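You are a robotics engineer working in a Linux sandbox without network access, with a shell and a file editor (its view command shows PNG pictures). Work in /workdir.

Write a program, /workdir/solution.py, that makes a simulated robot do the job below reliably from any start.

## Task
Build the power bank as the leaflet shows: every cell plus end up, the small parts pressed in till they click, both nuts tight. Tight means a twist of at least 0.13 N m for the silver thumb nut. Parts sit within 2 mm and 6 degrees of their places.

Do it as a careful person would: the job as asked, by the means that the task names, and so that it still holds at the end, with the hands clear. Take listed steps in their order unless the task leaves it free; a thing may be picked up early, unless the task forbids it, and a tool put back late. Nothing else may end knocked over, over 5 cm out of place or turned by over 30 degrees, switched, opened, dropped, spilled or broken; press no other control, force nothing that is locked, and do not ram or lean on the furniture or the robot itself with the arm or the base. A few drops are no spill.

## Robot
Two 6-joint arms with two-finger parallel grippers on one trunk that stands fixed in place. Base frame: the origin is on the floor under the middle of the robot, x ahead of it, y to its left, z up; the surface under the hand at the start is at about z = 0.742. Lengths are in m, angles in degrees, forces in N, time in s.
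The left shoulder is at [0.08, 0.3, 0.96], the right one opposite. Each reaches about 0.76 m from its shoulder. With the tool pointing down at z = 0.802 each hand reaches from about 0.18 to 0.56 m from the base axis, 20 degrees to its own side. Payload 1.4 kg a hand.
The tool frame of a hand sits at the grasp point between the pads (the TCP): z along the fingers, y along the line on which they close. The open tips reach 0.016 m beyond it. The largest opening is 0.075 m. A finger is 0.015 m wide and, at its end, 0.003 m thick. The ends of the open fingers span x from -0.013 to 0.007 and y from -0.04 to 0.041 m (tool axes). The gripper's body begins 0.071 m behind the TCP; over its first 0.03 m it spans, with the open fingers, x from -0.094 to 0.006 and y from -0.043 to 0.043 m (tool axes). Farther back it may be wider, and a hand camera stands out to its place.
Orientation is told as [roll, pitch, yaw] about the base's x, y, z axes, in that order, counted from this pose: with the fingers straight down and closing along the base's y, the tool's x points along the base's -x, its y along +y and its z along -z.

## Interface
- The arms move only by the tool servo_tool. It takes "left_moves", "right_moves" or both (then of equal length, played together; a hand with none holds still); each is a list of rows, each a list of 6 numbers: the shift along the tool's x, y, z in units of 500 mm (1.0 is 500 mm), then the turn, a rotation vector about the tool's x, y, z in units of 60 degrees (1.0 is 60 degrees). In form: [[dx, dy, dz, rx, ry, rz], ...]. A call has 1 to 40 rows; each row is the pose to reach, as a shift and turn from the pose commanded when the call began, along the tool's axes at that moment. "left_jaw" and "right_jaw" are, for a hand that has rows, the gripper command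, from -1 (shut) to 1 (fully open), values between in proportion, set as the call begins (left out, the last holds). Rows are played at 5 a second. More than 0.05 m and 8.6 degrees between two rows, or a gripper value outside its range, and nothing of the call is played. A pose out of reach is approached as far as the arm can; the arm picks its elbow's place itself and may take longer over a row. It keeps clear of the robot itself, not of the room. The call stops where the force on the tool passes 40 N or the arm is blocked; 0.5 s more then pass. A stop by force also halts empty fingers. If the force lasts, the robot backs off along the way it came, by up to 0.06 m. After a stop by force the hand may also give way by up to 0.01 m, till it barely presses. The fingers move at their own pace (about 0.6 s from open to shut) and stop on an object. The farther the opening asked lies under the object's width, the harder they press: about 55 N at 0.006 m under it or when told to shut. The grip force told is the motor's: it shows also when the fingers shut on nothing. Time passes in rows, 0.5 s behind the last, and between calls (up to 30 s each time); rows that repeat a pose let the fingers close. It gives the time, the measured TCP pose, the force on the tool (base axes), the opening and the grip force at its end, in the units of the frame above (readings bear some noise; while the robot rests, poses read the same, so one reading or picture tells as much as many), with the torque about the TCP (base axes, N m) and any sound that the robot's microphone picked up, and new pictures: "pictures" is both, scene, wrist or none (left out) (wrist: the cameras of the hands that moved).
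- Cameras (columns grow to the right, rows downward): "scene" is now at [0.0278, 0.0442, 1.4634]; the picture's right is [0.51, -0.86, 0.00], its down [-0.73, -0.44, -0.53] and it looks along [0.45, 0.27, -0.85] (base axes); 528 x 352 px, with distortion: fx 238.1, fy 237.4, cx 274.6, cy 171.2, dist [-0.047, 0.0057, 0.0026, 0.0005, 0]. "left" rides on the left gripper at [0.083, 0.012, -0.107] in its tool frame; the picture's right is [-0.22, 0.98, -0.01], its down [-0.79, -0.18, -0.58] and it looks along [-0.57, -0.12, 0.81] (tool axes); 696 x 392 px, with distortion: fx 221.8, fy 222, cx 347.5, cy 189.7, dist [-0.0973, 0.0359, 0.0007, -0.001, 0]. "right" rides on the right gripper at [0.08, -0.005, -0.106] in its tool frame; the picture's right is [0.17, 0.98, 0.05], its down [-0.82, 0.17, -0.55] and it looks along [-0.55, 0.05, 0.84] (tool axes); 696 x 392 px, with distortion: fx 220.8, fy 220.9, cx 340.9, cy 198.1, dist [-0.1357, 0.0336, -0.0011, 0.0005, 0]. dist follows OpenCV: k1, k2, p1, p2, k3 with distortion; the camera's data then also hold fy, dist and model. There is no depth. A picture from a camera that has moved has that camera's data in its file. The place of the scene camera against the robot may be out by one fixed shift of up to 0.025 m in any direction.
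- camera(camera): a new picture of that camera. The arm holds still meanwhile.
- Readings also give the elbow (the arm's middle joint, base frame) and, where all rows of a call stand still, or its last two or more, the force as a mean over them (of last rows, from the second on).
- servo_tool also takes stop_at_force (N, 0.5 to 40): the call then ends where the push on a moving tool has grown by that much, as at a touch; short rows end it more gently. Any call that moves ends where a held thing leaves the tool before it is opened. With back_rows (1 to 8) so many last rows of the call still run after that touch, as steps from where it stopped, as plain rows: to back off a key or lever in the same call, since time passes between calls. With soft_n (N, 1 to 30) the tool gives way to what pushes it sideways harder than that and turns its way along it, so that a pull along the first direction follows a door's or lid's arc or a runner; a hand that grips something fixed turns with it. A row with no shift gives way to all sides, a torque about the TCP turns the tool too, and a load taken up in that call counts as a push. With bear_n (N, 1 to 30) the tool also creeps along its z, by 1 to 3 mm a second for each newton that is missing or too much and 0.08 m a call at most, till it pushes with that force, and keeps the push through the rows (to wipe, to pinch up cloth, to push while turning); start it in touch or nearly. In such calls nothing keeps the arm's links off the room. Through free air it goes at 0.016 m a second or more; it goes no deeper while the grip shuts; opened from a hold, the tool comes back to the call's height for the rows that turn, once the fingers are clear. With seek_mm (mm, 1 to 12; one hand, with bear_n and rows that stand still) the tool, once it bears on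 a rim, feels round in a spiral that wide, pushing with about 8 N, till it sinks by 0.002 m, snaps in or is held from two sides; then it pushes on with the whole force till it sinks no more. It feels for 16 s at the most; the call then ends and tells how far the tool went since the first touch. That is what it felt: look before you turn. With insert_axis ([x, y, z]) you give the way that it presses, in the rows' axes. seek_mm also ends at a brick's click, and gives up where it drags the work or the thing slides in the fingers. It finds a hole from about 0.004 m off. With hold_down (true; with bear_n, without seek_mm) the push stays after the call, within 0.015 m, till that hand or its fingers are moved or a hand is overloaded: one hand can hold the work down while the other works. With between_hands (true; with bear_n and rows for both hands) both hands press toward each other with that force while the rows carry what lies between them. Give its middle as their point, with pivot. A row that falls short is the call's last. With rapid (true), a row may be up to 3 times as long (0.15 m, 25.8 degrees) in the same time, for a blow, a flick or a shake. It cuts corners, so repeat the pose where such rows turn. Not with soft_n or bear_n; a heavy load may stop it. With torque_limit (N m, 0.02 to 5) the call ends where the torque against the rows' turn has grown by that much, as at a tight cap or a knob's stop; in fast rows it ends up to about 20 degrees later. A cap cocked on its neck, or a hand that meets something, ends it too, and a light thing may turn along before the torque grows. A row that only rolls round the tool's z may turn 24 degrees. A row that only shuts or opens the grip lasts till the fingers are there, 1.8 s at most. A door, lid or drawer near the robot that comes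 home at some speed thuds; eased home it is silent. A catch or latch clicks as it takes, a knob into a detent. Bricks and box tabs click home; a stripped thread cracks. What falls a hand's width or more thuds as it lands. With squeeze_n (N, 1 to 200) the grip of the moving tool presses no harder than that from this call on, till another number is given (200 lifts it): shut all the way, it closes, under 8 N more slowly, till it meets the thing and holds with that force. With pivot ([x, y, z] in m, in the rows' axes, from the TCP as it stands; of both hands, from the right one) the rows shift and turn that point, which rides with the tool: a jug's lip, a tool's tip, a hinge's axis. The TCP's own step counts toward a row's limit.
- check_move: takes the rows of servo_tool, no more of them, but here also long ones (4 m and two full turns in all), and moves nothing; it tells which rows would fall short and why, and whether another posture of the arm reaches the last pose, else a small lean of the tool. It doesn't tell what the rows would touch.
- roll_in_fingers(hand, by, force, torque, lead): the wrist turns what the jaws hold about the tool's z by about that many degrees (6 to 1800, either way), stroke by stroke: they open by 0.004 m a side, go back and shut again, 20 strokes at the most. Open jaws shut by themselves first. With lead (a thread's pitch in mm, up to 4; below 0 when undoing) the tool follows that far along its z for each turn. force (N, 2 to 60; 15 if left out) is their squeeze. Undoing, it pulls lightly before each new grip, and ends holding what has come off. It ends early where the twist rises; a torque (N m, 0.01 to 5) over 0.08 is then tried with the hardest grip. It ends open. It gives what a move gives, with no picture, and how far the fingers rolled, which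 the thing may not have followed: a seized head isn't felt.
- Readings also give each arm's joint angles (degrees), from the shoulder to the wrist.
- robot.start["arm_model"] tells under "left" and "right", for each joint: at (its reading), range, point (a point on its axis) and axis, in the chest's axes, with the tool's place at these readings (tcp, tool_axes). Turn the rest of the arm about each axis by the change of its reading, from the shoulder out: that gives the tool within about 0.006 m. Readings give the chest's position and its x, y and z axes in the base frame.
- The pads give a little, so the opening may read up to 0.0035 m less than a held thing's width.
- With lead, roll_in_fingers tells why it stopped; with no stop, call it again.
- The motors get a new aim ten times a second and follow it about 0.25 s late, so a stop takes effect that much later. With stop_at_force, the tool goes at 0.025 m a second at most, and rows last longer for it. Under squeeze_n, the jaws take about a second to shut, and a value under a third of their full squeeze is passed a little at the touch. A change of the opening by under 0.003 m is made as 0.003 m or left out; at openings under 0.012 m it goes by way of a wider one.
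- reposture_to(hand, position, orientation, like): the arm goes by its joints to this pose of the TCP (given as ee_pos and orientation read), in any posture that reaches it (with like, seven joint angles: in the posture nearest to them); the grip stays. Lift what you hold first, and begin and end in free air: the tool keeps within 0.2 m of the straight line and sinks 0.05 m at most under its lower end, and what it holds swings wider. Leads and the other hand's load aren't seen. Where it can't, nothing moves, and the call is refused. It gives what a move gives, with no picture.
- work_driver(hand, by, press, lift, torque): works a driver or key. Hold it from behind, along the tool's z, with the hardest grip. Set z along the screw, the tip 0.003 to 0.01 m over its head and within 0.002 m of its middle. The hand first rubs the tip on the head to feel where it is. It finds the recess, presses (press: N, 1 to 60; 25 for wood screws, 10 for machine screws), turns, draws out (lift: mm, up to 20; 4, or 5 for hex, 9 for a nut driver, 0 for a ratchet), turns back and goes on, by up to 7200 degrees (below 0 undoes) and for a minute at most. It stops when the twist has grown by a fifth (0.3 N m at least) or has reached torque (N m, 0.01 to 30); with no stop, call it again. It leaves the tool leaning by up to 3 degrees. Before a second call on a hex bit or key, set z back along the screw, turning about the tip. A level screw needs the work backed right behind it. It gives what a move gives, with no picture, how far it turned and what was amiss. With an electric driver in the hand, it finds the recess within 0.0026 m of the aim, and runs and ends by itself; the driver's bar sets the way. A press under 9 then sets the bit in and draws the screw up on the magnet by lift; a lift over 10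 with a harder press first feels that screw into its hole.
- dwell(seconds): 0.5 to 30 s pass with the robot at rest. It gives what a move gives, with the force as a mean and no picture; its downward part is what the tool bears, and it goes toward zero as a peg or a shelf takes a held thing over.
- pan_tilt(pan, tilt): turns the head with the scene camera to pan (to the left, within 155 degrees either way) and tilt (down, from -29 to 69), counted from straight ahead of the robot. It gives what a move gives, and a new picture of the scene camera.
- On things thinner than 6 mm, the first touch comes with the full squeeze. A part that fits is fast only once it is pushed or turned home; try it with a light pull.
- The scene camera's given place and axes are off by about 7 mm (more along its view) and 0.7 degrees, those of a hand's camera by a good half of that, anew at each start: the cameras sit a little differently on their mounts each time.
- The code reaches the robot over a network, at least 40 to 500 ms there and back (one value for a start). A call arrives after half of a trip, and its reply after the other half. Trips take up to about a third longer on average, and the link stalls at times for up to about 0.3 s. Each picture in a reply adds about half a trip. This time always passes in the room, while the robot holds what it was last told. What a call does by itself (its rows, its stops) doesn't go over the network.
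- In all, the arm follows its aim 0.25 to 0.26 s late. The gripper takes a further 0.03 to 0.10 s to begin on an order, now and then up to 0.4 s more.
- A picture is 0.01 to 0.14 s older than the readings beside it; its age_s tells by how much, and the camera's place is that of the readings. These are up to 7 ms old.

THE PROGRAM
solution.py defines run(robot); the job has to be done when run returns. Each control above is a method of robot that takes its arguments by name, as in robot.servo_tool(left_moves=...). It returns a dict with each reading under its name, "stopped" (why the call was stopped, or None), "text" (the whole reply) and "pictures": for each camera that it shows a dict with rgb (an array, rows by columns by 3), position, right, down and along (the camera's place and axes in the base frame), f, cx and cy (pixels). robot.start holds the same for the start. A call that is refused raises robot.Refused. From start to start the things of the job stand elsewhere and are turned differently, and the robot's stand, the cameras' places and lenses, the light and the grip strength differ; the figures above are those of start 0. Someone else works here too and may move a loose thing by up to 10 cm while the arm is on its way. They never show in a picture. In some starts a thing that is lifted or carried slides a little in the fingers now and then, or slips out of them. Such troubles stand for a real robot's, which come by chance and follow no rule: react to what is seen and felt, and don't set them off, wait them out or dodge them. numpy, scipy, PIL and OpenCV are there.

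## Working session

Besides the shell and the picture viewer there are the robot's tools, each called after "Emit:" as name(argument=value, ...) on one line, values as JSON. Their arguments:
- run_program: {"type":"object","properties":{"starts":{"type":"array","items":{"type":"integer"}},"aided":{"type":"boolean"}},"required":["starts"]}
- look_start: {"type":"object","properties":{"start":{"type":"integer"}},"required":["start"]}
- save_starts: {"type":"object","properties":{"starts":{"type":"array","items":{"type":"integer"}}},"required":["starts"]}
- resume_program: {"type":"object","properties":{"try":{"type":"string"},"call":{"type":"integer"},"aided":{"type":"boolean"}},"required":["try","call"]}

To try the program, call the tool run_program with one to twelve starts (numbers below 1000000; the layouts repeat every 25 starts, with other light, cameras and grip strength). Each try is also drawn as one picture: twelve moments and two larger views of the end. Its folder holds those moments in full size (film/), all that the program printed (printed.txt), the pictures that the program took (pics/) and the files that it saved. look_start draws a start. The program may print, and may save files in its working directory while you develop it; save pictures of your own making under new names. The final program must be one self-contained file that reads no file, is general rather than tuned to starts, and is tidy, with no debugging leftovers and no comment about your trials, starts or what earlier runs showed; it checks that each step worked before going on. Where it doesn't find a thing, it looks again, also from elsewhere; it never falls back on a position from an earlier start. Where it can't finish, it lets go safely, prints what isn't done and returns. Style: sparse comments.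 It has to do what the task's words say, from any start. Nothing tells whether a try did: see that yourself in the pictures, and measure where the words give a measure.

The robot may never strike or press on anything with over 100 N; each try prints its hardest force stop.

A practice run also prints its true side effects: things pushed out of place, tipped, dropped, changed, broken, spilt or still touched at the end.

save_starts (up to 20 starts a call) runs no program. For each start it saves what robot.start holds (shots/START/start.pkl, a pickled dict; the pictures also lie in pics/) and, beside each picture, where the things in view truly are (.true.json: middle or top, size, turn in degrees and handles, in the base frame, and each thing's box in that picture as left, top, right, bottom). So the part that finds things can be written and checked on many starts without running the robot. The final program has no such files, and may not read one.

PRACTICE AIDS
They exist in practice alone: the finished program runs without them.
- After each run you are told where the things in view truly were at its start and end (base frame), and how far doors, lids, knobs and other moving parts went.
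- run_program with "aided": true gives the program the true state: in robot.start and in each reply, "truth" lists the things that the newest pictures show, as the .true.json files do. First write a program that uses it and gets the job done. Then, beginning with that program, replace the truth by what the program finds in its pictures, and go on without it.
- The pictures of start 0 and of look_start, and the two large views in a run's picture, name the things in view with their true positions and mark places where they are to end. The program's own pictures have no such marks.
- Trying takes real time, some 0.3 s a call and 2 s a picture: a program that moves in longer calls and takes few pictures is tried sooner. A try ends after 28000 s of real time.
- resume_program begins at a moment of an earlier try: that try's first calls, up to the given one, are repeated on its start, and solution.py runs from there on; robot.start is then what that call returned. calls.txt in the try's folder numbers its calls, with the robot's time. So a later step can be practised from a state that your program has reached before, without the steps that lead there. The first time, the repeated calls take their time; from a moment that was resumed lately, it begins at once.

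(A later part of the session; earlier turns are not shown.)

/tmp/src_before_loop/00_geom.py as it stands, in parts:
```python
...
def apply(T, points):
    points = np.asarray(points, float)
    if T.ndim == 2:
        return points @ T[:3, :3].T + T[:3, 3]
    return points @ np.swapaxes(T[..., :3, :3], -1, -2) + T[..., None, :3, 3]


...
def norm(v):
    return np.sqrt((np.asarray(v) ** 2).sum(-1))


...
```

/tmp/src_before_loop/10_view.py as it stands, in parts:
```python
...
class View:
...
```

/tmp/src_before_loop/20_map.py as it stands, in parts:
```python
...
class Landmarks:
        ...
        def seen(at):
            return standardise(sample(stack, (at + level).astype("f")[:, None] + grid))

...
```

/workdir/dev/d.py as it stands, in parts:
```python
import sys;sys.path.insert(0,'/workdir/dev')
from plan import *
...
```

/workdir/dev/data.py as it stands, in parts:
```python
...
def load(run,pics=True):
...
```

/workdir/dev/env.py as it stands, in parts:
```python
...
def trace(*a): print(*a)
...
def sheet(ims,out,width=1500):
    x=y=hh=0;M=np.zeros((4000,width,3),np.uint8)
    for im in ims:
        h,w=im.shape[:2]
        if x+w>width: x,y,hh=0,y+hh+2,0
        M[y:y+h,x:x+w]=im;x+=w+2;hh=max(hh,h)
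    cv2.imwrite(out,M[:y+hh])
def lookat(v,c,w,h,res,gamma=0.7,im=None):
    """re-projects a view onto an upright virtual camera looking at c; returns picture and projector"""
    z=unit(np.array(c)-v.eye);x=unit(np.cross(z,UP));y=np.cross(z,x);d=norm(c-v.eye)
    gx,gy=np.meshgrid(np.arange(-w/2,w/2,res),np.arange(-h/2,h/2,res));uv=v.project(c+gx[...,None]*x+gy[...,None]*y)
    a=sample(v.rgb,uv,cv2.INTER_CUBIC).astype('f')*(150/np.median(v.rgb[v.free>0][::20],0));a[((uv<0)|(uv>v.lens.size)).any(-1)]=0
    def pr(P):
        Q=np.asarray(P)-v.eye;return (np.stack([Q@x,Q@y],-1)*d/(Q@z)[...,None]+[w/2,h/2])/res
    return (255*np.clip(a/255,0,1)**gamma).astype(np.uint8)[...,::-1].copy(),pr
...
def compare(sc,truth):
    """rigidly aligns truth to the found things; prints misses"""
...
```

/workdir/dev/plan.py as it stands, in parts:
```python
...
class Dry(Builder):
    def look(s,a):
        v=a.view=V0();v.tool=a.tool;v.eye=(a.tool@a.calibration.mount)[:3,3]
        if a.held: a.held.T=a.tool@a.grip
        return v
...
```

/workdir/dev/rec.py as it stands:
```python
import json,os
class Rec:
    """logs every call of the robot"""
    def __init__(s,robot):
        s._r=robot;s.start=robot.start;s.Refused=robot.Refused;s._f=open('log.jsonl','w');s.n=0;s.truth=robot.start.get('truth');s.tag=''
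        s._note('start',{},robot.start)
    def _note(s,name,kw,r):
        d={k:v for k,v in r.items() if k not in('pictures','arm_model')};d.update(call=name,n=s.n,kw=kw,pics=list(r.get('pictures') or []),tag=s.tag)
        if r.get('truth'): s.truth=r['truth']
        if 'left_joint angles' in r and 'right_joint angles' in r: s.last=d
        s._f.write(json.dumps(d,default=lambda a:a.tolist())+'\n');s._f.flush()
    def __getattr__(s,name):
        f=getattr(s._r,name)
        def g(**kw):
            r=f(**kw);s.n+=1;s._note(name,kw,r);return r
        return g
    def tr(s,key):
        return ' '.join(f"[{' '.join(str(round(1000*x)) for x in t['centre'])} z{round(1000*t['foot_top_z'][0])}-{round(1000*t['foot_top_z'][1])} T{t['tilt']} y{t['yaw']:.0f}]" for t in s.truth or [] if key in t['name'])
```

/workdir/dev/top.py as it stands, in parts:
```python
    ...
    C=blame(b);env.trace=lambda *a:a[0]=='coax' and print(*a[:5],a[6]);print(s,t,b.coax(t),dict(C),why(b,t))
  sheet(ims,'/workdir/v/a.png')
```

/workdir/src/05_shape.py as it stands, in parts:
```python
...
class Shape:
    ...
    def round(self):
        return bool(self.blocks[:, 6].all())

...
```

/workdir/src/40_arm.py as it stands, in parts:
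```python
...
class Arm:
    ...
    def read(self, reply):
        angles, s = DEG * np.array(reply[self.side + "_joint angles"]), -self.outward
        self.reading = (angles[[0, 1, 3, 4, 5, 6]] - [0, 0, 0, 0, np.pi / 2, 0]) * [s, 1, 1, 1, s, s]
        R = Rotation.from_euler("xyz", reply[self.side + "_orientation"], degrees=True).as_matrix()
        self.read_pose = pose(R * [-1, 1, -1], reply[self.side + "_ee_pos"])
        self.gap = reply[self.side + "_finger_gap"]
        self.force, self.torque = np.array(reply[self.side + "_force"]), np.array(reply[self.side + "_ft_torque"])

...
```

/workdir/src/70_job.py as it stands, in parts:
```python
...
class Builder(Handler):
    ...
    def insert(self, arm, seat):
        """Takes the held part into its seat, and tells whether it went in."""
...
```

Emit:
run_program(starts=[1,2,4,7], aided=true)

```text
start 1: the program ran to its end; ended at 7847 s after 3067 calls; force stops 0; side effects: none; picture: runs/043_start1/film.png
truly, at the start (base frame, m): pink round cell middle [0.494, 0.647, 0.767], turned -4.0 degrees; pink round cell middle [0.465, 0.513, 0.772], turned -152.0 degrees; pink round cell middle [0.278, 0.578, 0.767], turned 40.0 degrees; pink round cell middle [0.357, 0.46, 0.767], turned 89.0 degrees; green round cell middle [0.468, 0.565, 0.772], turned 55.0 degrees; green round cell middle [0.463, 0.462, 0.772], turned -17.0 degrees; green round cell middle [0.419, 0.697, 0.767], turned -106.0 degrees; green round cell middle [0.28, 0.476, 0.767], turned 109.0 degrees; teal case sleeve middle [0.294, 0.339, 0.769], turned 36.0 degrees; yellow contact plate middle [0.649, 0.172, 0.748], turned 86.0 degrees; black top plate middle [0.549, 0.352, 0.748], turned -98.0 degrees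; blue charge board middle [0.576, 0.189, 0.748], turned 105.0 degrees; white port block middle [0.339, 0.158, 0.741], turned -108.0 degrees; square lamp chip middle [0.59, 0.061, 0.748], turned 70.0 degrees; silver thumb nut middle [0.335, 0.253, 0.74], turned -35.0 degrees; silver thumb nut middle [0.255, 0.097, 0.74], turned -56.0 degrees
truly, at the end (base frame, m): teal case sleeve middle [0.457, 0.339, 0.794], turned 102.0 degrees; black top plate middle [0.457, 0.339, 0.833], turned -78.0 degrees; blue charge board middle [0.457, 0.339, 0.82], turned -78.0 degrees; white port block middle [0.462, 0.315, 0.828], turned -77.0 degrees; square lamp chip middle [0.457, 0.341, 0.823], turned 13.0 degrees; silver thumb nut middle [0.467, 0.29, 0.843], turned 35.0 degrees; silver thumb nut middle [0.447, 0.388, 0.843], turned 175.0 degrees; white lamp dome middle [0.553, 0.347, 0.755], turned -86.0 degrees; red push button middle [0.452, 0.365, 0.837], turned -29.0 degrees; wooden cell block middle [0.441, 0.54, 0.742], turned -93.0 degrees; black cell base middle [0.457, 0.339, 0.792], turned -78.0 degrees
FAIL 17 dome the dome is no longer where it was

start 2: the program ran to its end; ended at 3349 s after 1300 calls; force stops 0; side effects: none; picture: runs/043_start2/film.png
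truly, at the start (base frame, m): pink round cell middle [0.579, 0.262, 0.77], turned -67.0 degrees; pink round cell middle [0.526, 0.172, 0.77], turned 69.0 degrees; pink round cell middle [0.396, 0.24, 0.765], turned -170.0 degrees; pink round cell middle [0.605, 0.307, 0.77], turned -25.0 degrees; green round cell middle [0.481, 0.198, 0.77], turned -76.0 degrees; green round cell middle [0.507, 0.243, 0.77], turned -180.0 degrees; green round cell middle [0.493, 0.307, 0.765], turned 133.0 degrees; green round cell middle [0.553, 0.217, 0.77], turned 55.0 degrees; teal case sleeve middle [0.671, 0.271, 0.768], turned 60.0 degrees; yellow contact plate middle [0.569, -0.159, 0.746], turned 90.0 degrees; black top plate middle [0.648, 0.093, 0.746], turned 121.0 degrees; blue charge board middle [0.494, -0.126, 0.746], turned -107.0 degrees; white port block middle [0.506, -0.289, 0.742], turned -125.0 degrees; square lamp chip middle [0.486, -0.254, 0.746], turned 101.0 degrees; silver thumb nut middle [0.555, 0.13, 0.738], turned -19.0 degrees; silver thumb nut middle [0.466, -0.203, 0.742], turned 91.0 degrees
truly, at the end (base frame, m): teal case sleeve middle [0.488, 0.044, 0.793], turned -105.0 degrees; black top plate middle [0.488, 0.044, 0.832], turned -105.0 degrees; blue charge board middle [0.488, 0.043, 0.819], turned -105.0 degrees; white port block middle [0.482, 0.019, 0.827], turned -104.0 degrees; silver thumb nut middle [0.475, -0.006, 0.842], turned 104.0 degrees; silver thumb nut middle [0.501, 0.093, 0.842], turned 48.0 degrees; white lamp dome middle [0.489, 0.046, 0.839], turned 57.0 degrees; red push button middle [0.495, 0.07, 0.837], turned 161.0 degrees; black rubber bed middle [0.374, -0.509, 0.746], turned 168.0 degrees; gold phone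 body middle [0.392, -0.426, 0.747], turned 168.0 degrees; grey parts mat middle [0.392, -0.426, 0.737], turned -102.0 degrees; new phone screen middle [0.409, -0.342, 0.745], turned 168.0 degrees; orange pressure pad middle [0.433, -0.692, 0.735], turned -105.0 degrees
built 18

start 4: the program ran to its end; ended at 2042 s after 865 calls; force stops 0; side effects: none; picture: runs/043_start4/film.png
truly, at the start (base frame, m): pink round cell middle [0.6, 0.214, 0.782], turned -169.0 degrees; pink round cell middle [0.651, -0.011, 0.782], turned 152.0 degrees; pink round cell middle [0.482, 0.115, 0.787], turned 6.0 degrees; pink round cell middle [0.481, 0.064, 0.787], turned 17.0 degrees; green round cell middle [0.533, 0.114, 0.787], turned -135.0 degrees; green round cell middle [0.531, 0.012, 0.787], turned -148.0 degrees; green round cell middle [0.433, 0.228, 0.782], turned 53.0 degrees; green round cell middle [0.48, 0.013, 0.787], turned -74.0 degrees; teal case sleeve middle [0.727, 0.078, 0.784], turned -124.0 degrees; yellow contact plate middle [0.572, -0.308, 0.762], turned 95.0 degrees; black top plate middle [0.604, -0.107, 0.764], turned 94.0 degrees; blue charge board middle [0.507, -0.258, 0.762], turned -109.0 degrees; white port block middle [0.303, -0.194, 0.757], turned -57.0 degrees; square lamp chip middle [0.468, -0.391, 0.762], turned 81.0 degrees; silver thumb nut middle [0.503, -0.367, 0.759], turned -155.0 degrees; silver thumb nut middle [0.353, -0.388, 0.756], turned 53.0 degrees
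truly, at the end (base frame, m): pink round cell middle [0.508, -0.133, 0.794], turned 138.0 degrees; green round cell middle [0.492, -0.106, 0.794], turned -117.0 degrees; green round cell middle [0.498, -0.086, 0.794], turned -161.0 degrees; green round cell middle [0.487, -0.127, 0.794], turned -60.0 degrees; green round cell middle [0.503, -0.065, 0.794], turned -92.0 degrees; teal case sleeve middle [0.73, 0.08, 0.784], turned -123.0 degrees; yellow contact plate middle [0.506, -0.099, 0.83], turned -104.0 degrees; black top plate middle [0.604, -0.107, 0.764], turned 94.0 degrees; blue charge board middle [0.506, -0.099, 0.834], turned -105.0 degrees; white port block middle [0.5, -0.123, 0.843], turned -104.0 degrees; square lamp chip middle [0.506, -0.097, 0.838], turned 166.0 degrees; silver thumb nut middle [0.502, -0.367, 0.759], turned -155.0 degrees; silver thumb nut middle [0.353, -0.388, 0.756], turned 53.0 degrees; white lamp dome middle [0.385, -0.094, 0.758], turned -97.0 degrees; red push button middle [0.264, -0.177, 0.756], turned 62.0 degrees; gold phone body middle [0.405, -0.572, 0.764], turned 165.0 degrees
FAIL 12 sleeve stopped in row 7 (left hand): the arm was blocked; the commanded pose is now the measured one

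start 7: the program ran to its end; ended at 2827 s after 996 calls; force stops 0; side effects: none; picture: runs/043_start7/film.png
truly, at the start (base frame, m): pink round cell middle [0.608, 0.293, 0.765], turned -163.0 degrees; pink round cell middle [0.438, 0.25, 0.77], turned -92.0 degrees; pink round cell middle [0.431, 0.203, 0.77], turned -125.0 degrees; pink round cell middle [0.423, 0.155, 0.77], turned -24.0 degrees; green round cell middle [0.576, 0.188, 0.765], turned -45.0 degrees; green round cell middle [0.47, 0.148, 0.77], turned -120.0 degrees; green round cell middle [0.488, 0.362, 0.765], turned -51.0 degrees; green round cell middle [0.478, 0.195, 0.77], turned -63.0 degrees; teal case sleeve middle [0.65, 0.205, 0.768], turned -75.0 degrees; yellow contact plate middle [0.615, -0.176, 0.748], turned -134.0 degrees; black top plate middle [0.654, 0.034, 0.748], turned -87.0 degrees; blue charge board middle [0.555, -0.131, 0.748], turned -117.0 degrees; white port block middle [0.546, -0.277, 0.746], turned 160.0 degrees; square lamp chip middle [0.51, -0.267, 0.748], turned 50.0 degrees; silver thumb nut middle [0.352, -0.191, 0.74], turned -117.0 degrees; silver thumb nut middle [0.334, 0.035, 0.74], turned 164.0 degrees
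truly, at the end (base frame, m): green round cell middle [0.493, 0.027, 0.777], turned 52.0 degrees; green round cell middle [0.495, 0.048, 0.777], turned 104.0 degrees; green round cell middle [0.491, 0.007, 0.777], turned -38.0 degrees; green round cell middle [0.498, 0.068, 0.777], turned -86.0 degrees; teal case sleeve middle [0.257, -0.136, 0.768], turned -135.0 degrees; yellow contact plate middle [0.504, 0.036, 0.811], turned -97.0 degrees; black top plate middle [0.654, 0.034, 0.748], turned -87.0 degrees; blue charge board middle [0.556, -0.131, 0.748], turned -117.0 degrees; white port block middle [0.547, -0.277, 0.746], turned 160.0 degrees; square lamp chip middle [0.512, -0.267, 0.748], turned 50.0 degrees; silver thumb nut middle [0.352, -0.191, 0.74], turned -117.0 degrees; silver thumb nut middle [0.334, 0.035, 0.74], turned 164.0 degrees; white lamp dome middle [0.309, -0.081, 0.743], turned 40.0 degrees; red push button middle [0.524, -0.201, 0.745], turned -62.0 degrees; black rubber bed middle [0.437, -0.531, 0.748], turned 157.0 degrees; gold phone body middle [0.473, -0.447, 0.749], turned 157.0 degrees
FAIL 9 charge board the charge board is no longer where it was
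```

```bash
cd /workdir; cat > dev/sm.py <<'E'
import sys,glob,re,collections
for d in sorted(sum([glob.glob(f'/workdir/runs/{a}*') if '_' not in a else [f'/workdir/runs/{a}'] for a in sys.argv[1:]],[]),key=lambda d:(d[:18],len(d),d)):
    L=open(d+'/trace.txt').read().split('\n');S={};cur=None
    for l in L:
        w=l.split()
        if len(w)<2 or not w[0].isdigit(): continue
        if cur is not None: S[cur]['end']=int(w[0])
        if w[1]=='ADV': cur=int(w[2]);S.setdefault(cur,dict(start=int(w[0]),end=int(w[0]),ev=[]));last=l
        elif cur is not None and w[1] in('TROUBLE','shunt','coax'): S[cur]['ev'].append((w[0],' '.join(w[2:] if w[1]=='TROUBLE' else w[1:3]).replace('the ','')[:34]))
    print(d.split('/')[-1],' '.join(str(s['end']-s['start']) for s in S.values()),'|',' '.join(last.split()[-4:]) if S else L[-5:])
    for k,s in S.items():
        C={}
        for n,e in s['ev']: C.setdefault(re.sub(r'\d+','',e),[]).append(n)
        if C: print('  ',k,'; '.join(f"{e} @{','.join(n[:3])}{'..x%d'%len(n) if len(n)>3 else ''}" for e,n in C.items()))
E
cat > dev/tr.sh <<'E'
#!/bin/bash
# tr.sh run from to [exclude regex]
awk -v a=$2 -v b=$3 '$1>=a && $1<=b' /workdir/runs/$1/trace.txt | grep -Ev "${4:-^$}" | sed -E 's/ +/ /g; s/\[ /[/g; s/ \]/]/g; s/([0-9]\.[0-9])[0-9] /\1 /g; s/([0-9]\.[0-9])[0-9]\]/\1]/g; s/array//g; s/np.float64//g' | cut -c1-${W:-170}
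E
chmod +x dev/tr.sh; python dev/sm.py 043
```

```text
043_start1 61 42 58 43 59 38 36 1006 207 54 36 38 95 40 371 244 314 280 | t 7816 cpu 451
   4 green cell slipped out of fingers @262
   7 shunt green @1270; green cell was not what it seemed @1300
   8 there is no room to set contact pl @1508; contact plate has moved @1536; contact plate is no longer where i @1540
   14 nut has moved @1981
   17 dome is no longer where it was @2804,2826,2878..x5; dome has moved @2871
043_start2 55 39 61 37 38 64 36 56 44 29 32 73 76 55 82 264 170 44 | t 3251 cpu 156
   11 port block is no longer where it w @540
   13 shunt top @685
   15 nut is no longer where it was @943
043_start4 151 55 93 41 54 33 83 68 45 66 47 49 35 | t 2028 cpu 107
   3 stopped in row  (left hand): arm @346
   4 stopped in row  (left hand): arm @387
   5 stopped in row  (left hand): arm @441
   8 stopped in row  (left hand): arm  @644
   10 stopped in row  (left hand): arm  @750,753,756..x5
   12 stopped in row  (left hand): arm  @833,838,840..x8; sleeve is no longer where it was @836; stopped in row  (left hand): arm @858
043_start7 101 62 70 169 48 67 78 46 44 266 | t 2781 cpu 168
   1 pink cell slipped out of fingers @156
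   3 shunt sleeve @278; shunt green @306; shunt pink @327
   9 charge board is no longer where it @745,773,800..x10
```

```bash
cd /workdir; python - <<'E'
import os,glob,json,numpy as np
for d in sorted(glob.glob('runs/043*')):
    L=[json.loads(l) for l in open(d+'/log.jsonl')]
    t=0;T=[];P=np.cumsum([l['call']=='camera' for l in L])
    for l in L: t=l.get('time',t);T.append(t)
    S=sorted((int(os.path.basename(f)[:-4]),os.path.getmtime(f)) for f in glob.glob(d+'/st/*'))
    n,m=np.array(S).T;n=n.astype(int);A=np.diff(np.c_[np.array(T)[n],P[n],n-P[n]],axis=0);b=np.diff(m)
    print(d,'real',round(m[-1]-m[0]),'sim',T[n[-1]],'pics',P[-1],'fit',np.linalg.lstsq(A,b,rcond=None)[0].round(2))
    r=b/A[:,0];print('  real/sim by quarter',[round(b[k].sum()/A[k,0].sum(),2) for k in np.array_split(np.arange(len(b)),8)])
E
dev/tr.sh 043_start1 380 480 | head -70
```

```text
runs/043_start1 real 8515 sim 7816.1 pics 1333 fit [ 1.7  -0.18 -1.79]
  real/sim by quarter [np.float64(1.08), np.float64(0.97), np.float64(0.75), np.float64(1.12), np.float64(1.28), np.float64(1.37), np.float64(1.11), np.float64(0.87)]
runs/043_start2 real 4092 sim 3251.3 pics 556 fit [ 1.3  -1.04  1.49]
  real/sim by quarter [np.float64(1.04), np.float64(1.22), np.float64(1.21), np.float64(1.15), np.float64(1.19), np.float64(1.34), np.float64(1.38), np.float64(1.54)]
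runs/043_start4 real 2443 sim 2027.5 pics 391 fit [0.33 3.18 1.67]
  real/sim by quarter [np.float64(1.25), np.float64(1.26), np.float64(1.28), np.float64(1.22), np.float64(1.31), np.float64(1.61), np.float64(0.66), np.float64(0.65)]
runs/043_start7 real 2558 sim 2781.0 pics 442 fit [0.27 3.76 0.81]
  real/sim by quarter [np.float64(0.99), np.float64(1.15), np.float64(1.17), np.float64(1.08), np.float64(0.67), np.float64(0.67), np.float64(0.65), np.float64(0.67)]
382 inspect green cell [0.4 -0.8 0.6 -0.0 -0.1 -0.0] 0.7 1.0
382 ADV 6 green cell t 967 cpu 74
382 ADV 7 green cell t 967 cpu 74
427 found [(green cell, 9), (green cell, 8)]
427 lies green cell [(1, 37, 69), (1, 52, 68), (0, 5, -36), (0, 4, -45)]
427 lies green cell [(0, 27, 20), (1, 7, -93), (0, 23, 5), (0, 27, 21)]
427 found [(green cell, 37), (green cell, 24)]
427 ADV 7 green cell t 1064 cpu 83
471 found [(green cell, 9), (green cell, 8)]
471 lies green cell [(0, 23, 5), (1, 7, -73), (0, 34, 39), (0, 34, 40)]
471 lies green cell [(0, 19, -5), (1, 5, -78), (0, 23, 1), (0, 20, -9)]
471 found [(green cell, 30), (green cell, 21)]
471 ADV 7 green cell t 1153 cpu 95
```

```bash
cd /workdir; cat > dev/tt.py <<'E'
"""tt.py run key from to : prints the truth of things when it changes"""
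import sys,json
def log(run): return [json.loads(l) for l in open(f'/workdir/runs/{run}/log.jsonl')]
def fmt(t): return f"[{' '.join(str(round(1000*x)) for x in t['centre'])} z{round(1000*t['foot_top_z'][0])} T{t['tilt']} y{t['yaw']:.0f}]"
if __name__=='__main__':
    run,key,a,b=sys.argv[1:5];tol=float(sys.argv[5])/1000 if len(sys.argv)>5 else .0015;seen=[]
    for d in log(run):
        for t in d.get('truth') or []:
            if key in t['name'] and not any(o['name']==t['name'] and max(abs(x-y) for x,y in zip(o['centre'],t['centre']))<tol and abs(o['tilt']-t['tilt'])<3 for o in seen):
                seen.append(t)
                if int(a)<=d['n']<=int(b): print(d['n'],fmt(t),end=' ')
    print()
E
dev/tr.sh 043_start1 0 108 "found|lies"; dev/tr.sh 043_start1 250 290; python dev/tt.py 043_start1 green 250 300 10;  python dev/tt.py 043_start1 green 382 1400 10
```

```text
45 refine 516 4842 [0.2 1.0] 130
45 refine 478 2424 [0.1 0.4] 57
45 refine 505 4795 [0.2 1.0] 128
45 refine 470 2354 [0.1 0.4] 50
45 refine 1152 8982 [0.1 0.6] 117
45 refine 1127 6973 [0.1 0.4] 101
45 holder ((0.5656339809301636), holder in jig, 0.001)
45 ADV 0 pink cell t 86 cpu 38
53 review nut [329.2 254.2 735.6] 1 0.56
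53 ADV 0 pink cell t 154 cpu 40
60 review nut [250.4 97.0 734.7] 1 0.52
60 ADV 0 pink cell t 190 cpu 45
60 plan pink cell [270.1 577.9 761.8] left 0.4 5
63 seen [-0.2 -0.1 -0.0] 0.6 0.8 5
65 miss [-2.7 -1.2 -0.4] 1.9 4
67 miss [0.4 0.7 -0.1] 0.5 5
67 seen [0.2 -0.2 0.5] 0.6 0.8 5
69 gap 17.5 18.4
70 gauge [-0.3 -0.0 -0.3 -0.2 0.0 -0.0] [49] 0.9 None
70 ADV 0 pink cell t 221 cpu 46
77 gauge [-0.1 -0.7 0.7 -0.2 -0.2 -0.8] [56] 0.9 (([0.15, 0.16, -0.0]), 0.89)
79 miss [-0.4 0.3 -1.2] 0.5 173
79 trim [-0.1 0.1 -0.1 0.1] 173
81 depth [0.5 -0.8 -2.1 -0.0 -0.2 0.1] [0.4 -0.3 0.3]
84 gauge [-0.2 0.2 -0.2 0.1 0.2 -0.4] [54] 0.9 (([0.03, 0.08, -0.0]), 0.89)
86 miss [-1.7 0.7 -2.6] 1.0 107
88 miss [-0.5 -0.7 0.1] 0.3 114
88 trim [-0.8 -0.7 -0.8 -0.7] 114
90 trim [0.7 -0.2 0.7 -0.2] 115
92 trim [-1.0 0.0 -1.0 0.0] 113
94 trim [-1.8 0.0 -1.8 0.0] 114
96 trim [2.6 0.1 2.6 0.1] 118
100 depth [0.3 -0.4 -2.1 -0.2 -0.0 0.0] [1.9 -0.6 0.8]
106 inspect pink cell [-0.1 0.0 0.0 -0.0 0.1 -0.] 0.6 0.91
106 ADV 0 pink cell t 303 cpu 48
106 ADV 1 pink cell t 303 cpu 48
106 plan pink cell [456.9 514.4 766.4] left 0.4 15
253 seen [0.1 0.0 0.0] 0.7 0.9 31
255 miss [-2.2 1.9 -0.3] 1.5 19
257 miss [0.2 -0.4 1.3] 0.9 20
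257 seen [-0.2 0.2 0.0] 0.5 0.9 20
259 gap 17.5 18.4
260 gauge [-1.1 -0.0 0.5 -0.3 0.9 -0.2] [42, 36] 0.7 None
260 ADV 4 green cell t 687 cpu 61
261 STOP stopped in row 6 (left hand): the held thing left the tool; the commanded pose is now the measured one 
262 TROUBLE the green cell slipped out of the fingers
262 ADV 4 green cell t 692 cpu 62
270 found [(green cell, 69), (green cell, 8)]
270 lies green cell [(0, 22, 0), (1, 3, -60), (0, 25, 7), (0, 23, 2)]
270 lies green cell [(0, 24, 4), (1, 5, -58), (0, 24, 5), (0, 30, 22)]
270 found [(green cell, 24), (green cell, 22)]
270 ADV 4 green cell t 718 cpu 64
270 plan green cell [459.5 566.4 766.7] left 1.0 20
272 seen [0.3 0.1 -0.4] 0.7 1.0 216
274 miss [0.8 -0.9 -1.4] 1.0 182
274 seen [-0.1 -0.1 -0.0] 0.7 0.9 182
276 gap 17.5 18.4
277 gauge [-0.6 1. 0.4 0.8 0.3 0.1] [46] 0.9 None
277 ADV 4 green cell t 738 cpu 66
281 gauge [-0.8 -0.2 2.2 0.0 0.9 0.1] [37, 32] 0.6 (([0.04, -0.07, 0.0]), 0.81)
283 miss [-1.3 -0.4 -2.1] 0.8 251
283 trim [-1.1 -0.5 -1.1 -0.5] 251
285 depth [-3.6 2.1 -4.7 0.5 0.9 -0.1] [-1.3 0.3 0.4]
287 depth [-1.8 2.1 -2.6 0.3 0.4 -0.1] [-1.8 -0.8 0.1]
290 gauge [-0.1 -0.5 0.5 -0.0 -0.3 0.3] [39, 34] 0.8 (([0.02, -0.06, -0.1]), 0.79)
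261 [462 445 760 z749 T90 y-9] 278 [441 368 879 z845 T1 y99] 279 [441 368 854 z821 T1 y99] 284 [436 367 841 z807 T1 y99] 288 [434 367 799 z766 T1 y99] 
1287 [493 74 828 z794 T152 y-50] 1288 [400 -40 776 z741 T170 y-65] 1293 [391 -42 767 z733 T180 y-66] 1325 [451 308 853 z820 T179 y-32] 1335 [452 305 841 z807 T179 y-32] 1337 [450 304 801 z767 T179 y-32] 1340 [450 310 797 z763 T171 y-31] 1358 [452 304 797 z763 T174 y-33] 1383 [453 306 789 z755 T179 y-32] 1385 [454 306 779 z746 T180 y-32] 
```

View /workdir/runs/043_start1/film.png

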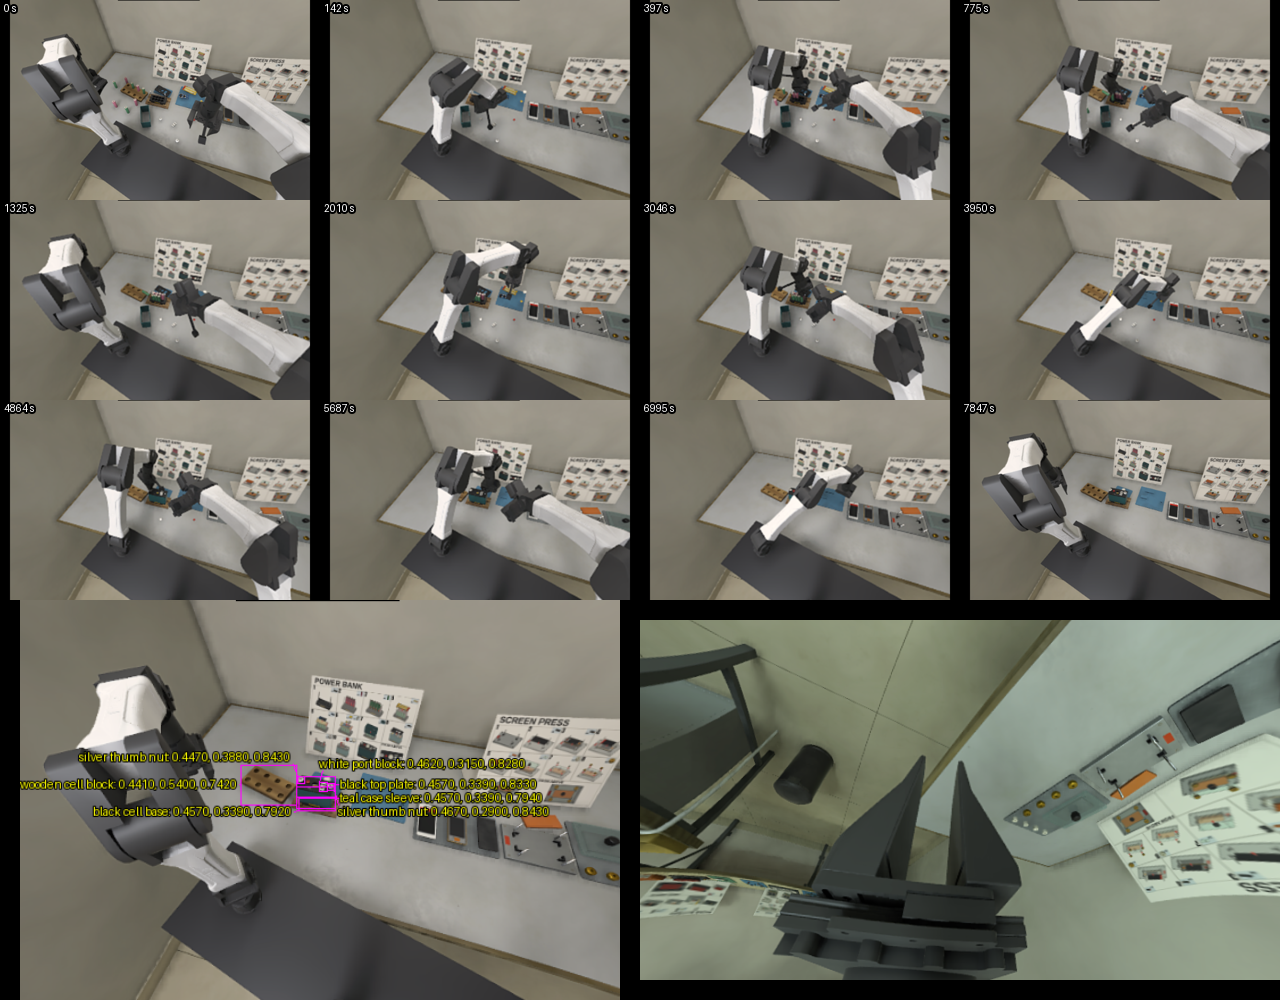

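```bash
cd /workdir; cat dev/data.py | head -14; sed -n 54,152p src/10_view.py; sed -n 180,214p src/20_map.py
```

```text
import json,glob,cv2,numpy as np
def load(run,pics=True):
    L=[json.loads(l) for l in open(f'{run}/log.jsonl')]
    files={c:sorted(glob.glob(f'{run}/pics/*_{c}.png'),key=lambda f:int(f.split('/')[-1].split('_')[0])) for c in('left','right','scene')}
    k={c:0 for c in files}
    prev={}
    for d in L:
        for a in prev:
            if a.startswith(('left_','right_')): d.setdefault(a,prev[a])
        prev=d
        d['pictures']={}
        for c in d['pics']:
            f=files[c][k[c]];k[c]+=1
            p=json.load(open(f[:-4]+'.json'));p={a:(np.array(b) if isinstance(b,list) else b) for a,b in p.items()};p['file']=f
COLOURS = {"pink": (-25, 28, 0.22, 0.85, 0.3, 2), "green": (145, 197, 0.2, 0.8, 0.25, 2),
           "teal": (195, 235, 0.3, 2, 0.05, 0.7), "mat": (200, 250, 0.3, 2, 0.5, 2), "blue": (205, 265, 0.3, 2, 0.15, 1),
           "yellow": (68, 100, 0.5, 4, 0.5, 3), "red": (10, 50, 0.62, 4, 0.25, 3), "wood": (40, 78, 0.25, 0.9, 0.35, 1.4),
           "black": (-90, 270, 0, 0.35, 0, 0.6), "dim": (-90, 270, 0, 0.35, 0, 1), "white": (-90, 270, 0, 0.25, 0.75, 9),
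           "table": (-90, 270, 0, 0.18, 0.55, 1.6)}


class View:
    def __init__(self, picture, calibration=None, q=None, gap=0.0):
        self.rgb = np.ascontiguousarray(picture["rgb"], np.uint8)
        self.lens, self.calibration, self.q, self.gap = Lens(picture), calibration, q, gap
        self.T = calibration.camera(q)[0] if calibration else camera_pose(picture)
        self.hands = np.zeros((0, len(FACES), 4))
        self.mask_hand(9)

    @property
    def eye(self):
        return self.T[:3, 3]

    @property
    def tool(self):
        return self.T @ inv(self.calibration.mount)

    def mask_hand(self, margin=0):
        """Keeps for each pixel its distance from the own hand and from the picture's border."""
        free = np.zeros(self.rgb.shape[:2], np.uint8)
        free[1:-1, 1:-1] = 1
        for hull in hand_hulls(self.gap) if self.calibration else []:
            dense = (hull[:, None, None] + hull[:, None] + hull).reshape(-1, 3) / 3
            outline = cv2.convexHull(self.project(apply(self.tool, dense)).round().astype(np.int32))
            cv2.fillConvexPoly(free, outline, 0)
            cv2.polylines(free, [outline], True, 0, 2 * margin + 1)
        self.free = np.minimum(cv2.distanceTransform(free, cv2.DIST_L2, 3), 255).astype(np.uint8)

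    def project(self, points):
        return self.lens.project((points - self.eye) @ self.T[:3, :3])

    def rays(self, uv):
        return self.lens.rays(np.asarray(uv, float)) @ self.T[:3, :3].T

    def on_level(self, uv, z):
        rays = self.rays(uv)
        return self.eye + rays * ((z - self.eye[2]) / np.minimum(rays[..., 2], -1e-3))[..., None]

    def room(self, uv):
        return sample(self.free, uv, cv2.INTER_NEAREST)

    def grey(self, blur=0.6):
        return cv2.GaussianBlur(cv2.cvtColor(self.rgb, cv2.COLOR_RGB2GRAY).astype(np.float32), (0, 0), blur)

    def slopes(self, points, steps):
        """How far the pixels of the points move for each of the given small steps."""
        points = points[..., None, :]
        return self.project(points + steps / 2) - self.project(points - steps / 2)

    @property
    @functools.lru_cache(12)
    def tone(self):
        return cv2.GaussianBlur(self.rgb / self.calibration.white.astype("f"), (0, 0), 0.5)

    def colours(self):
        red, green, blue = np.log(self.tone + 0.06).transpose(2, 0, 1)
        saturation, hue = cv2.cartToPolar(red - green, (red + green) / 2 - blue, angleInDegrees=True)
        values = np.dstack([(hue + 90) % 360 - 90, saturation, self.tone.max(2)])
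        masks = {name: cv2.inRange(values, np.float32(span[::2]), np.float32(span[1::2])) > 0
                 for name, span in COLOURS.items()}
        masks["white"] &= cv2.morphologyEx(green, cv2.MORPH_TOPHAT, np.ones((45, 45))) > 0.12
        masks["dim"] &= cv2.morphologyEx(green, cv2.MORPH_BLACKHAT, np.ones((15, 15))) > 0.25
        return sum(mask.astype(np.uint16) << k for k, mask in enumerate(masks.values()))

    def shows(self, colour, uv):
        return sample(self.colours, uv, cv2.INTER_NEAREST) >> list(COLOURS).index(colour) & 1

    def edge_field(self, blur):
        """Nearness to edges, as vectors of twice their angle."""
        return self.blurred_edges(2 ** int(np.clip(np.round(np.log2(blur + 0.1)), 0, 3)))

    @functools.lru_cache(20)
    def blurred_edges(self, blur):
        if blur > 1:
            return cv2.GaussianBlur(self.blurred_edges(1), (0, 0), (blur ** 2 - 1) ** 0.5) * blur ** 0.85
        dx, dy = (cv2.Scharr(self.tone, cv2.CV_32F, a, 1 - a, scale=1 / 32) for a in (1, 0))
        field = np.dstack([cv2.transform(a, np.ones((1, 3))) for a in (dx * dx - dy * dy, 2 * dx * dy)])
        power, angle = cv2.cartToPolar(field[..., 0], field[..., 1])
        contrast = np.sqrt(power) / (cv2.transform(self.tone, np.ones((1, 3)) / 3) + 0.25)
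        ridge = cv2.Canny(*(a.astype(np.int16) for a in cv2.polarToCart(5000 * np.sqrt(power), angle / 2)), 1, 1, L2gradient=True)
        plain = np.clip((contrast - 0.01 - 1.5 * np.median(contrast[::4, ::4])) / 0.06, 0, 1)
        field *= ((ridge > 0) * (self.free > 1) * plain / (power + 1e-9))[..., None]
        return cv2.GaussianBlur(field, (0, 0), 1) * 2.5


def balance_white(views, level):
    grid = np.array(list(itertools.product(np.arange(0.3, 0.65, 0.01), np.arange(-0.4, 0.55, 0.01), [level])))
    for calibration in {view.calibration for view in views}:
        pixels = [(view, view.project(grid)) for view in views if view.calibration is calibration]
        colours = np.concatenate([sample(view.rgb, uv[view.room(uv) > 0]) for view, uv in pixels]) + 1.0
        grey = norm(unit(colours) - np.median(unit(colours), axis=0)) < 0.04
        calibration.white = np.median(colours[grey], axis=0)
    def refine(self, views):
        found = [self.match(view) for view in views]
        seen_in = np.concatenate([np.full(len(k), i) for i, (k, _, _) in enumerate(found)])
        seen = np.concatenate([k for k, _, _ in found])
        rays = np.concatenate([view.lens.rays(uv) for view, (_, uv, _) in zip(views, found)])
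        self.points, self.scatter, pixels = adjust(views, self.points, (seen_in, seen, rays), (1, 0.5, 0.3, 0.3))
        close, total = (np.bincount(seen, w, len(self.points)) for w in (pixels < 0.5, None))
        self.keep((close >= 3) & (close >= 0.7 * total))
        trace("refine", len(self.points), len(seen), np.percentile(pixels, [50, 90]), np.bincount(seen_in).min())

    def place(self, view):
        """Sets the view's pose, and lets its arm's calibration learn from it."""
        c = view.calibration
        expected, G, play = c.camera(view.q)
        prior = np.linalg.inv(play + G @ c.cov @ G.T)
        view.T = expected
        for reach, tolerances in ((2, (12, 6, 3, 2)), (0, (2, 1.5, 1.5))):
            k, uv, cov = self.match(view, reach)
            points = self.points[k]
            J = np.swapaxes(view.slopes(points, MM * view.T[:3, :3].T), 1, 2) / MM
            by_point = J @ view.T[:3, :3].T
            whiten = np.linalg.inv(np.linalg.cholesky(cov + by_point @ self.scatter[k] @ np.swapaxes(by_point, 1, 2)))
            J = whiten @ np.concatenate([-J, J @ skew(apply(inv(view.T), points))], 2)
            for tolerance in tolerances:
                error = (whiten @ (view.project(points) - uv)[..., None])[..., 0]
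                weight = 1 / (1 + (norm(error) / tolerance) ** 2)
                A = (J * weight[:, None, None]).reshape(-1, 6)
                pull = A.T @ (error * weight[:, None]).ravel() + prior @ offset(expected, view.T)
                view.cov = np.linalg.inv(A.T @ A + prior)
                view.T = view.T @ nudge(-view.cov @ pull)
        view.support = weight.sum()
        if norm(view.q - c.last_lesson) > 8 * DEG:
            gain = c.cov @ G.T @ prior
            c.values = c.values + gain @ offset(expected, view.T)
            c.cov, c.last_lesson = c.cov - gain @ (G @ c.cov - view.cov @ gain.T), view.q
```

```bash
cd /workdir; cat > dev/rv.py <<'E'
"""offline replay of a logged try"""
import sys;sys.path.insert(0,'/workdir/dev')
from go import *
import tt
env.trace=lambda *a:None
def loud(*keys): env.trace=lambda *a:(not keys or a[0].strip() in keys) and print(*a)
class Try:
    def __init__(s,run):
        s.run=run if '_' in run else run.replace('.','_start');s.dir=f'/workdir/runs/{s.run}';L=load(s.dir,False)
        s.L={d['n']:d for d in L};s.marks=sorted(int(os.path.basename(f)[:-4]) for f in glob.glob(s.dir+'/st/*'));s._X=None
    def state(s,call):
        b=state(f'{s.dir}/st/{max([m for m in s.marks if m<=call] or s.marks[:1])}.pkl');return b
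    def pics(s,a,z): return [n for n in range(a,z+1) if n in s.L and set(s.L[n]['pictures'])-{'scene'} and s.L[n]['call']=='camera']
    def view(s,b,n):
        d=s.L[n];a=next(a for a in b.arms if a.side in d['pictures']);p=dict(d['pictures'][a.side]);p['rgb']=cv2.imread(p['file'])[...,::-1].copy()
        for x in b.arms: x.read(d)
        a.view=None;a.picture=lambda:View(p,a.calibration,a.reading,a.gap);v=b.look(a);del a.picture;v.n,v.side=n,a.side;return v
    def views(s,b,a,z): return [s.view(b,n) for n in s.pics(a,z)]
    def truth(s,key,a,z=None):
        """true things, as last seen in the calls a..z"""
        out=[]
        for n in range(a,(z or a)+1):
            for t in s.L.get(n,{}).get('truth') or []:
                if key in t['name']: out=[o for o in out if o['name']!=t['name'] or norm(np.subtract(o['centre'],t['centre']))>.008 and ('cell' in t['name'] or 'nut' in t['name'])]+[t]
        return out
    @property
    def X(s):
        if s._X is None:
            import io
            with contextlib.redirect_stdout(io.StringIO()): s._X=compare(s.state(0).scene,s.truth('',0,s.marks[0]))
        return s._X
    def where(s,t): return apply(s.X,t['centre'])
def label(im,t): cv2.putText(im,str(t),(2,11),0,.4,(0,255,255));return im
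def crop(v,c,w=.1,px=220,aspect=.8,gamma=.7): return label(lookat(v,np.array(c),w,w*aspect,w/px,gamma)[0],f'{v.n}{v.side[0]}')
def out(ims,width=1400):
    os.system('rm -f /workdir/v/a.png');sheet(ims,'/workdir/v/a.png',width)
E
cat > /tmp/a.py <<'E'
import sys;sys.path.insert(0,'/workdir/dev')
from rv import *
r=Try('043.1');b=r.state(262);V=r.views(b,263,270);T=[t for t in r.truth('green',261,270) if t['tilt']>20];print([tt.fmt(t) for t in T],b.scene.level)
c=r.where(T[-1]);print(c);ims=[crop(v,c,.13,270) for v in V]
b=r.state(1293);V=r.views(b,1288,1300);T=[t for t in r.truth('green',1293,1300) if t['tilt']>20];c=r.where(T[-1]);ims+=[crop(v,c,.1,200,1) for v in V]
r=Try('043.7');b=r.state(156);V=r.views(b,157,166);T=[t for t in r.truth('pink',155,166)];print([tt.fmt(t) for t in T],b.scene.level)
c=r.where(max(T,key=lambda t:t['tilt']));ims+=[crop(v,c,.13,270) for v in V]
out(ims)
E
python /tmp/a.py; dev/tr.sh 043_start1 1225 1312 "miss"; dev/tr.sh 043_start7 150 176 miss
```

```text
['[462 445 760 z749 T90 y-9]'] 0.7297906577486628
[0.45 0.45 0.76]
['[585 251 743 z731 T90 y153]', '[438 250 770 z739 T0 y-92]', '[431 203 770 z739 T0 y-125]', '[518 66 777 z746 T0 y-149]'] 0.7315917896419879
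1263 found [(green cell, 8), (green cell, 8)]
1263 lies green cell [(0, 21, -4), (1, 8, -68), (0, 20, -7), (0, 39, 49)]
1263 lies green cell [(0, 18, -6), (1, 7, -74), (0, 20, -7), (0, 20, -7)]
1263 found [(green cell, 35), (green cell, 18)]
1263 ADV 7 green cell t 2788 cpu 301
1270 lies green cell [(0, 36, 31), (1, 6, -34), (0, 24, 4), (0, 21, -3)]
1270 review green cell [454.2 446.6 756.2] 0 0.36
1270 ADV 7 green cell t 2830 cpu 302
1270 plan green cell [454.2 446.6 756.2] None inf None
1270 shunt green cell left 4.4 [394.5 -41.4 731.3] 0.98
1273 seen [-0.1 -0.0 -0.3] 0.3 0.9 30
1283 seen [-0.1 -0.2 -0.7] 0.4 0.8 17
1285 gap 17.5 18.4
1286 gauge [-0.7 -1.4 0.6 -0.3 1.5 0.6] [38, 33] 0.8 None
1290 gauge [0.0 0.3 0.2 -3.2 -0.2 -0.5] [58] 0.9 None
1292 gauge [0.0 -0.2 0. 1.9 -0.0 -0.1] [48] 0.8 None
1294 ADV 7 green cell t 2892 cpu 304
1300 lies green cell [(1, 19, -4), (1, 22, 5), (0, 2, -34), (0, 2, -43)]
1300 review green cell [386.6 -41.0 767.4] 1 0.22
1300 TROUBLE the green cell was not what it seemed
1300 ADV 7 green cell t 2914 cpu 306
1309 found [(green cell, 47)]
1309 ADV 7 green cell t 2947 cpu 307
151 seen [-0.1 0.0 0.2] 0.4 0.9 141
153 gap 16.099999999999998 17.2
154 gauge [-0.9 -0.6 0.8 -0.7 0.8 -0.6] [48] 0.8 None
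154 ADV 1 pink cell t 384 cpu 48
155 STOP stopped in row 7 (left hand): the held thing left the tool; the commanded pose is now the measured one 
156 TROUBLE the pink cell slipped out of the fingers
156 ADV 1 pink cell t 388 cpu 49
168 found [(pink cell, 12), (pink cell, 6)]
168 lies pink cell [(0, 42, 57), (1, 9, -45), (0, 46, 67), (0, 46, 67)]
168 lies pink cell [(0, 11, -15), (1, 2, -28), (0, 11, -20), (0, 16, -12)]
168 found [(pink cell, 41), (pink cell, 10)]
168 ADV 1 pink cell t 445 cpu 51
174 lies pink cell [(0, 33, 25), (1, 5, -46), (0, 22, 0), (0, 23, 1)]
174 review pink cell [572.7 244.6 739.4] 0 0.33
174 ADV 1 pink cell t 466 cpu 53
174 plan pink cell [417.3 197.9 766.1] left 1.1 25
```

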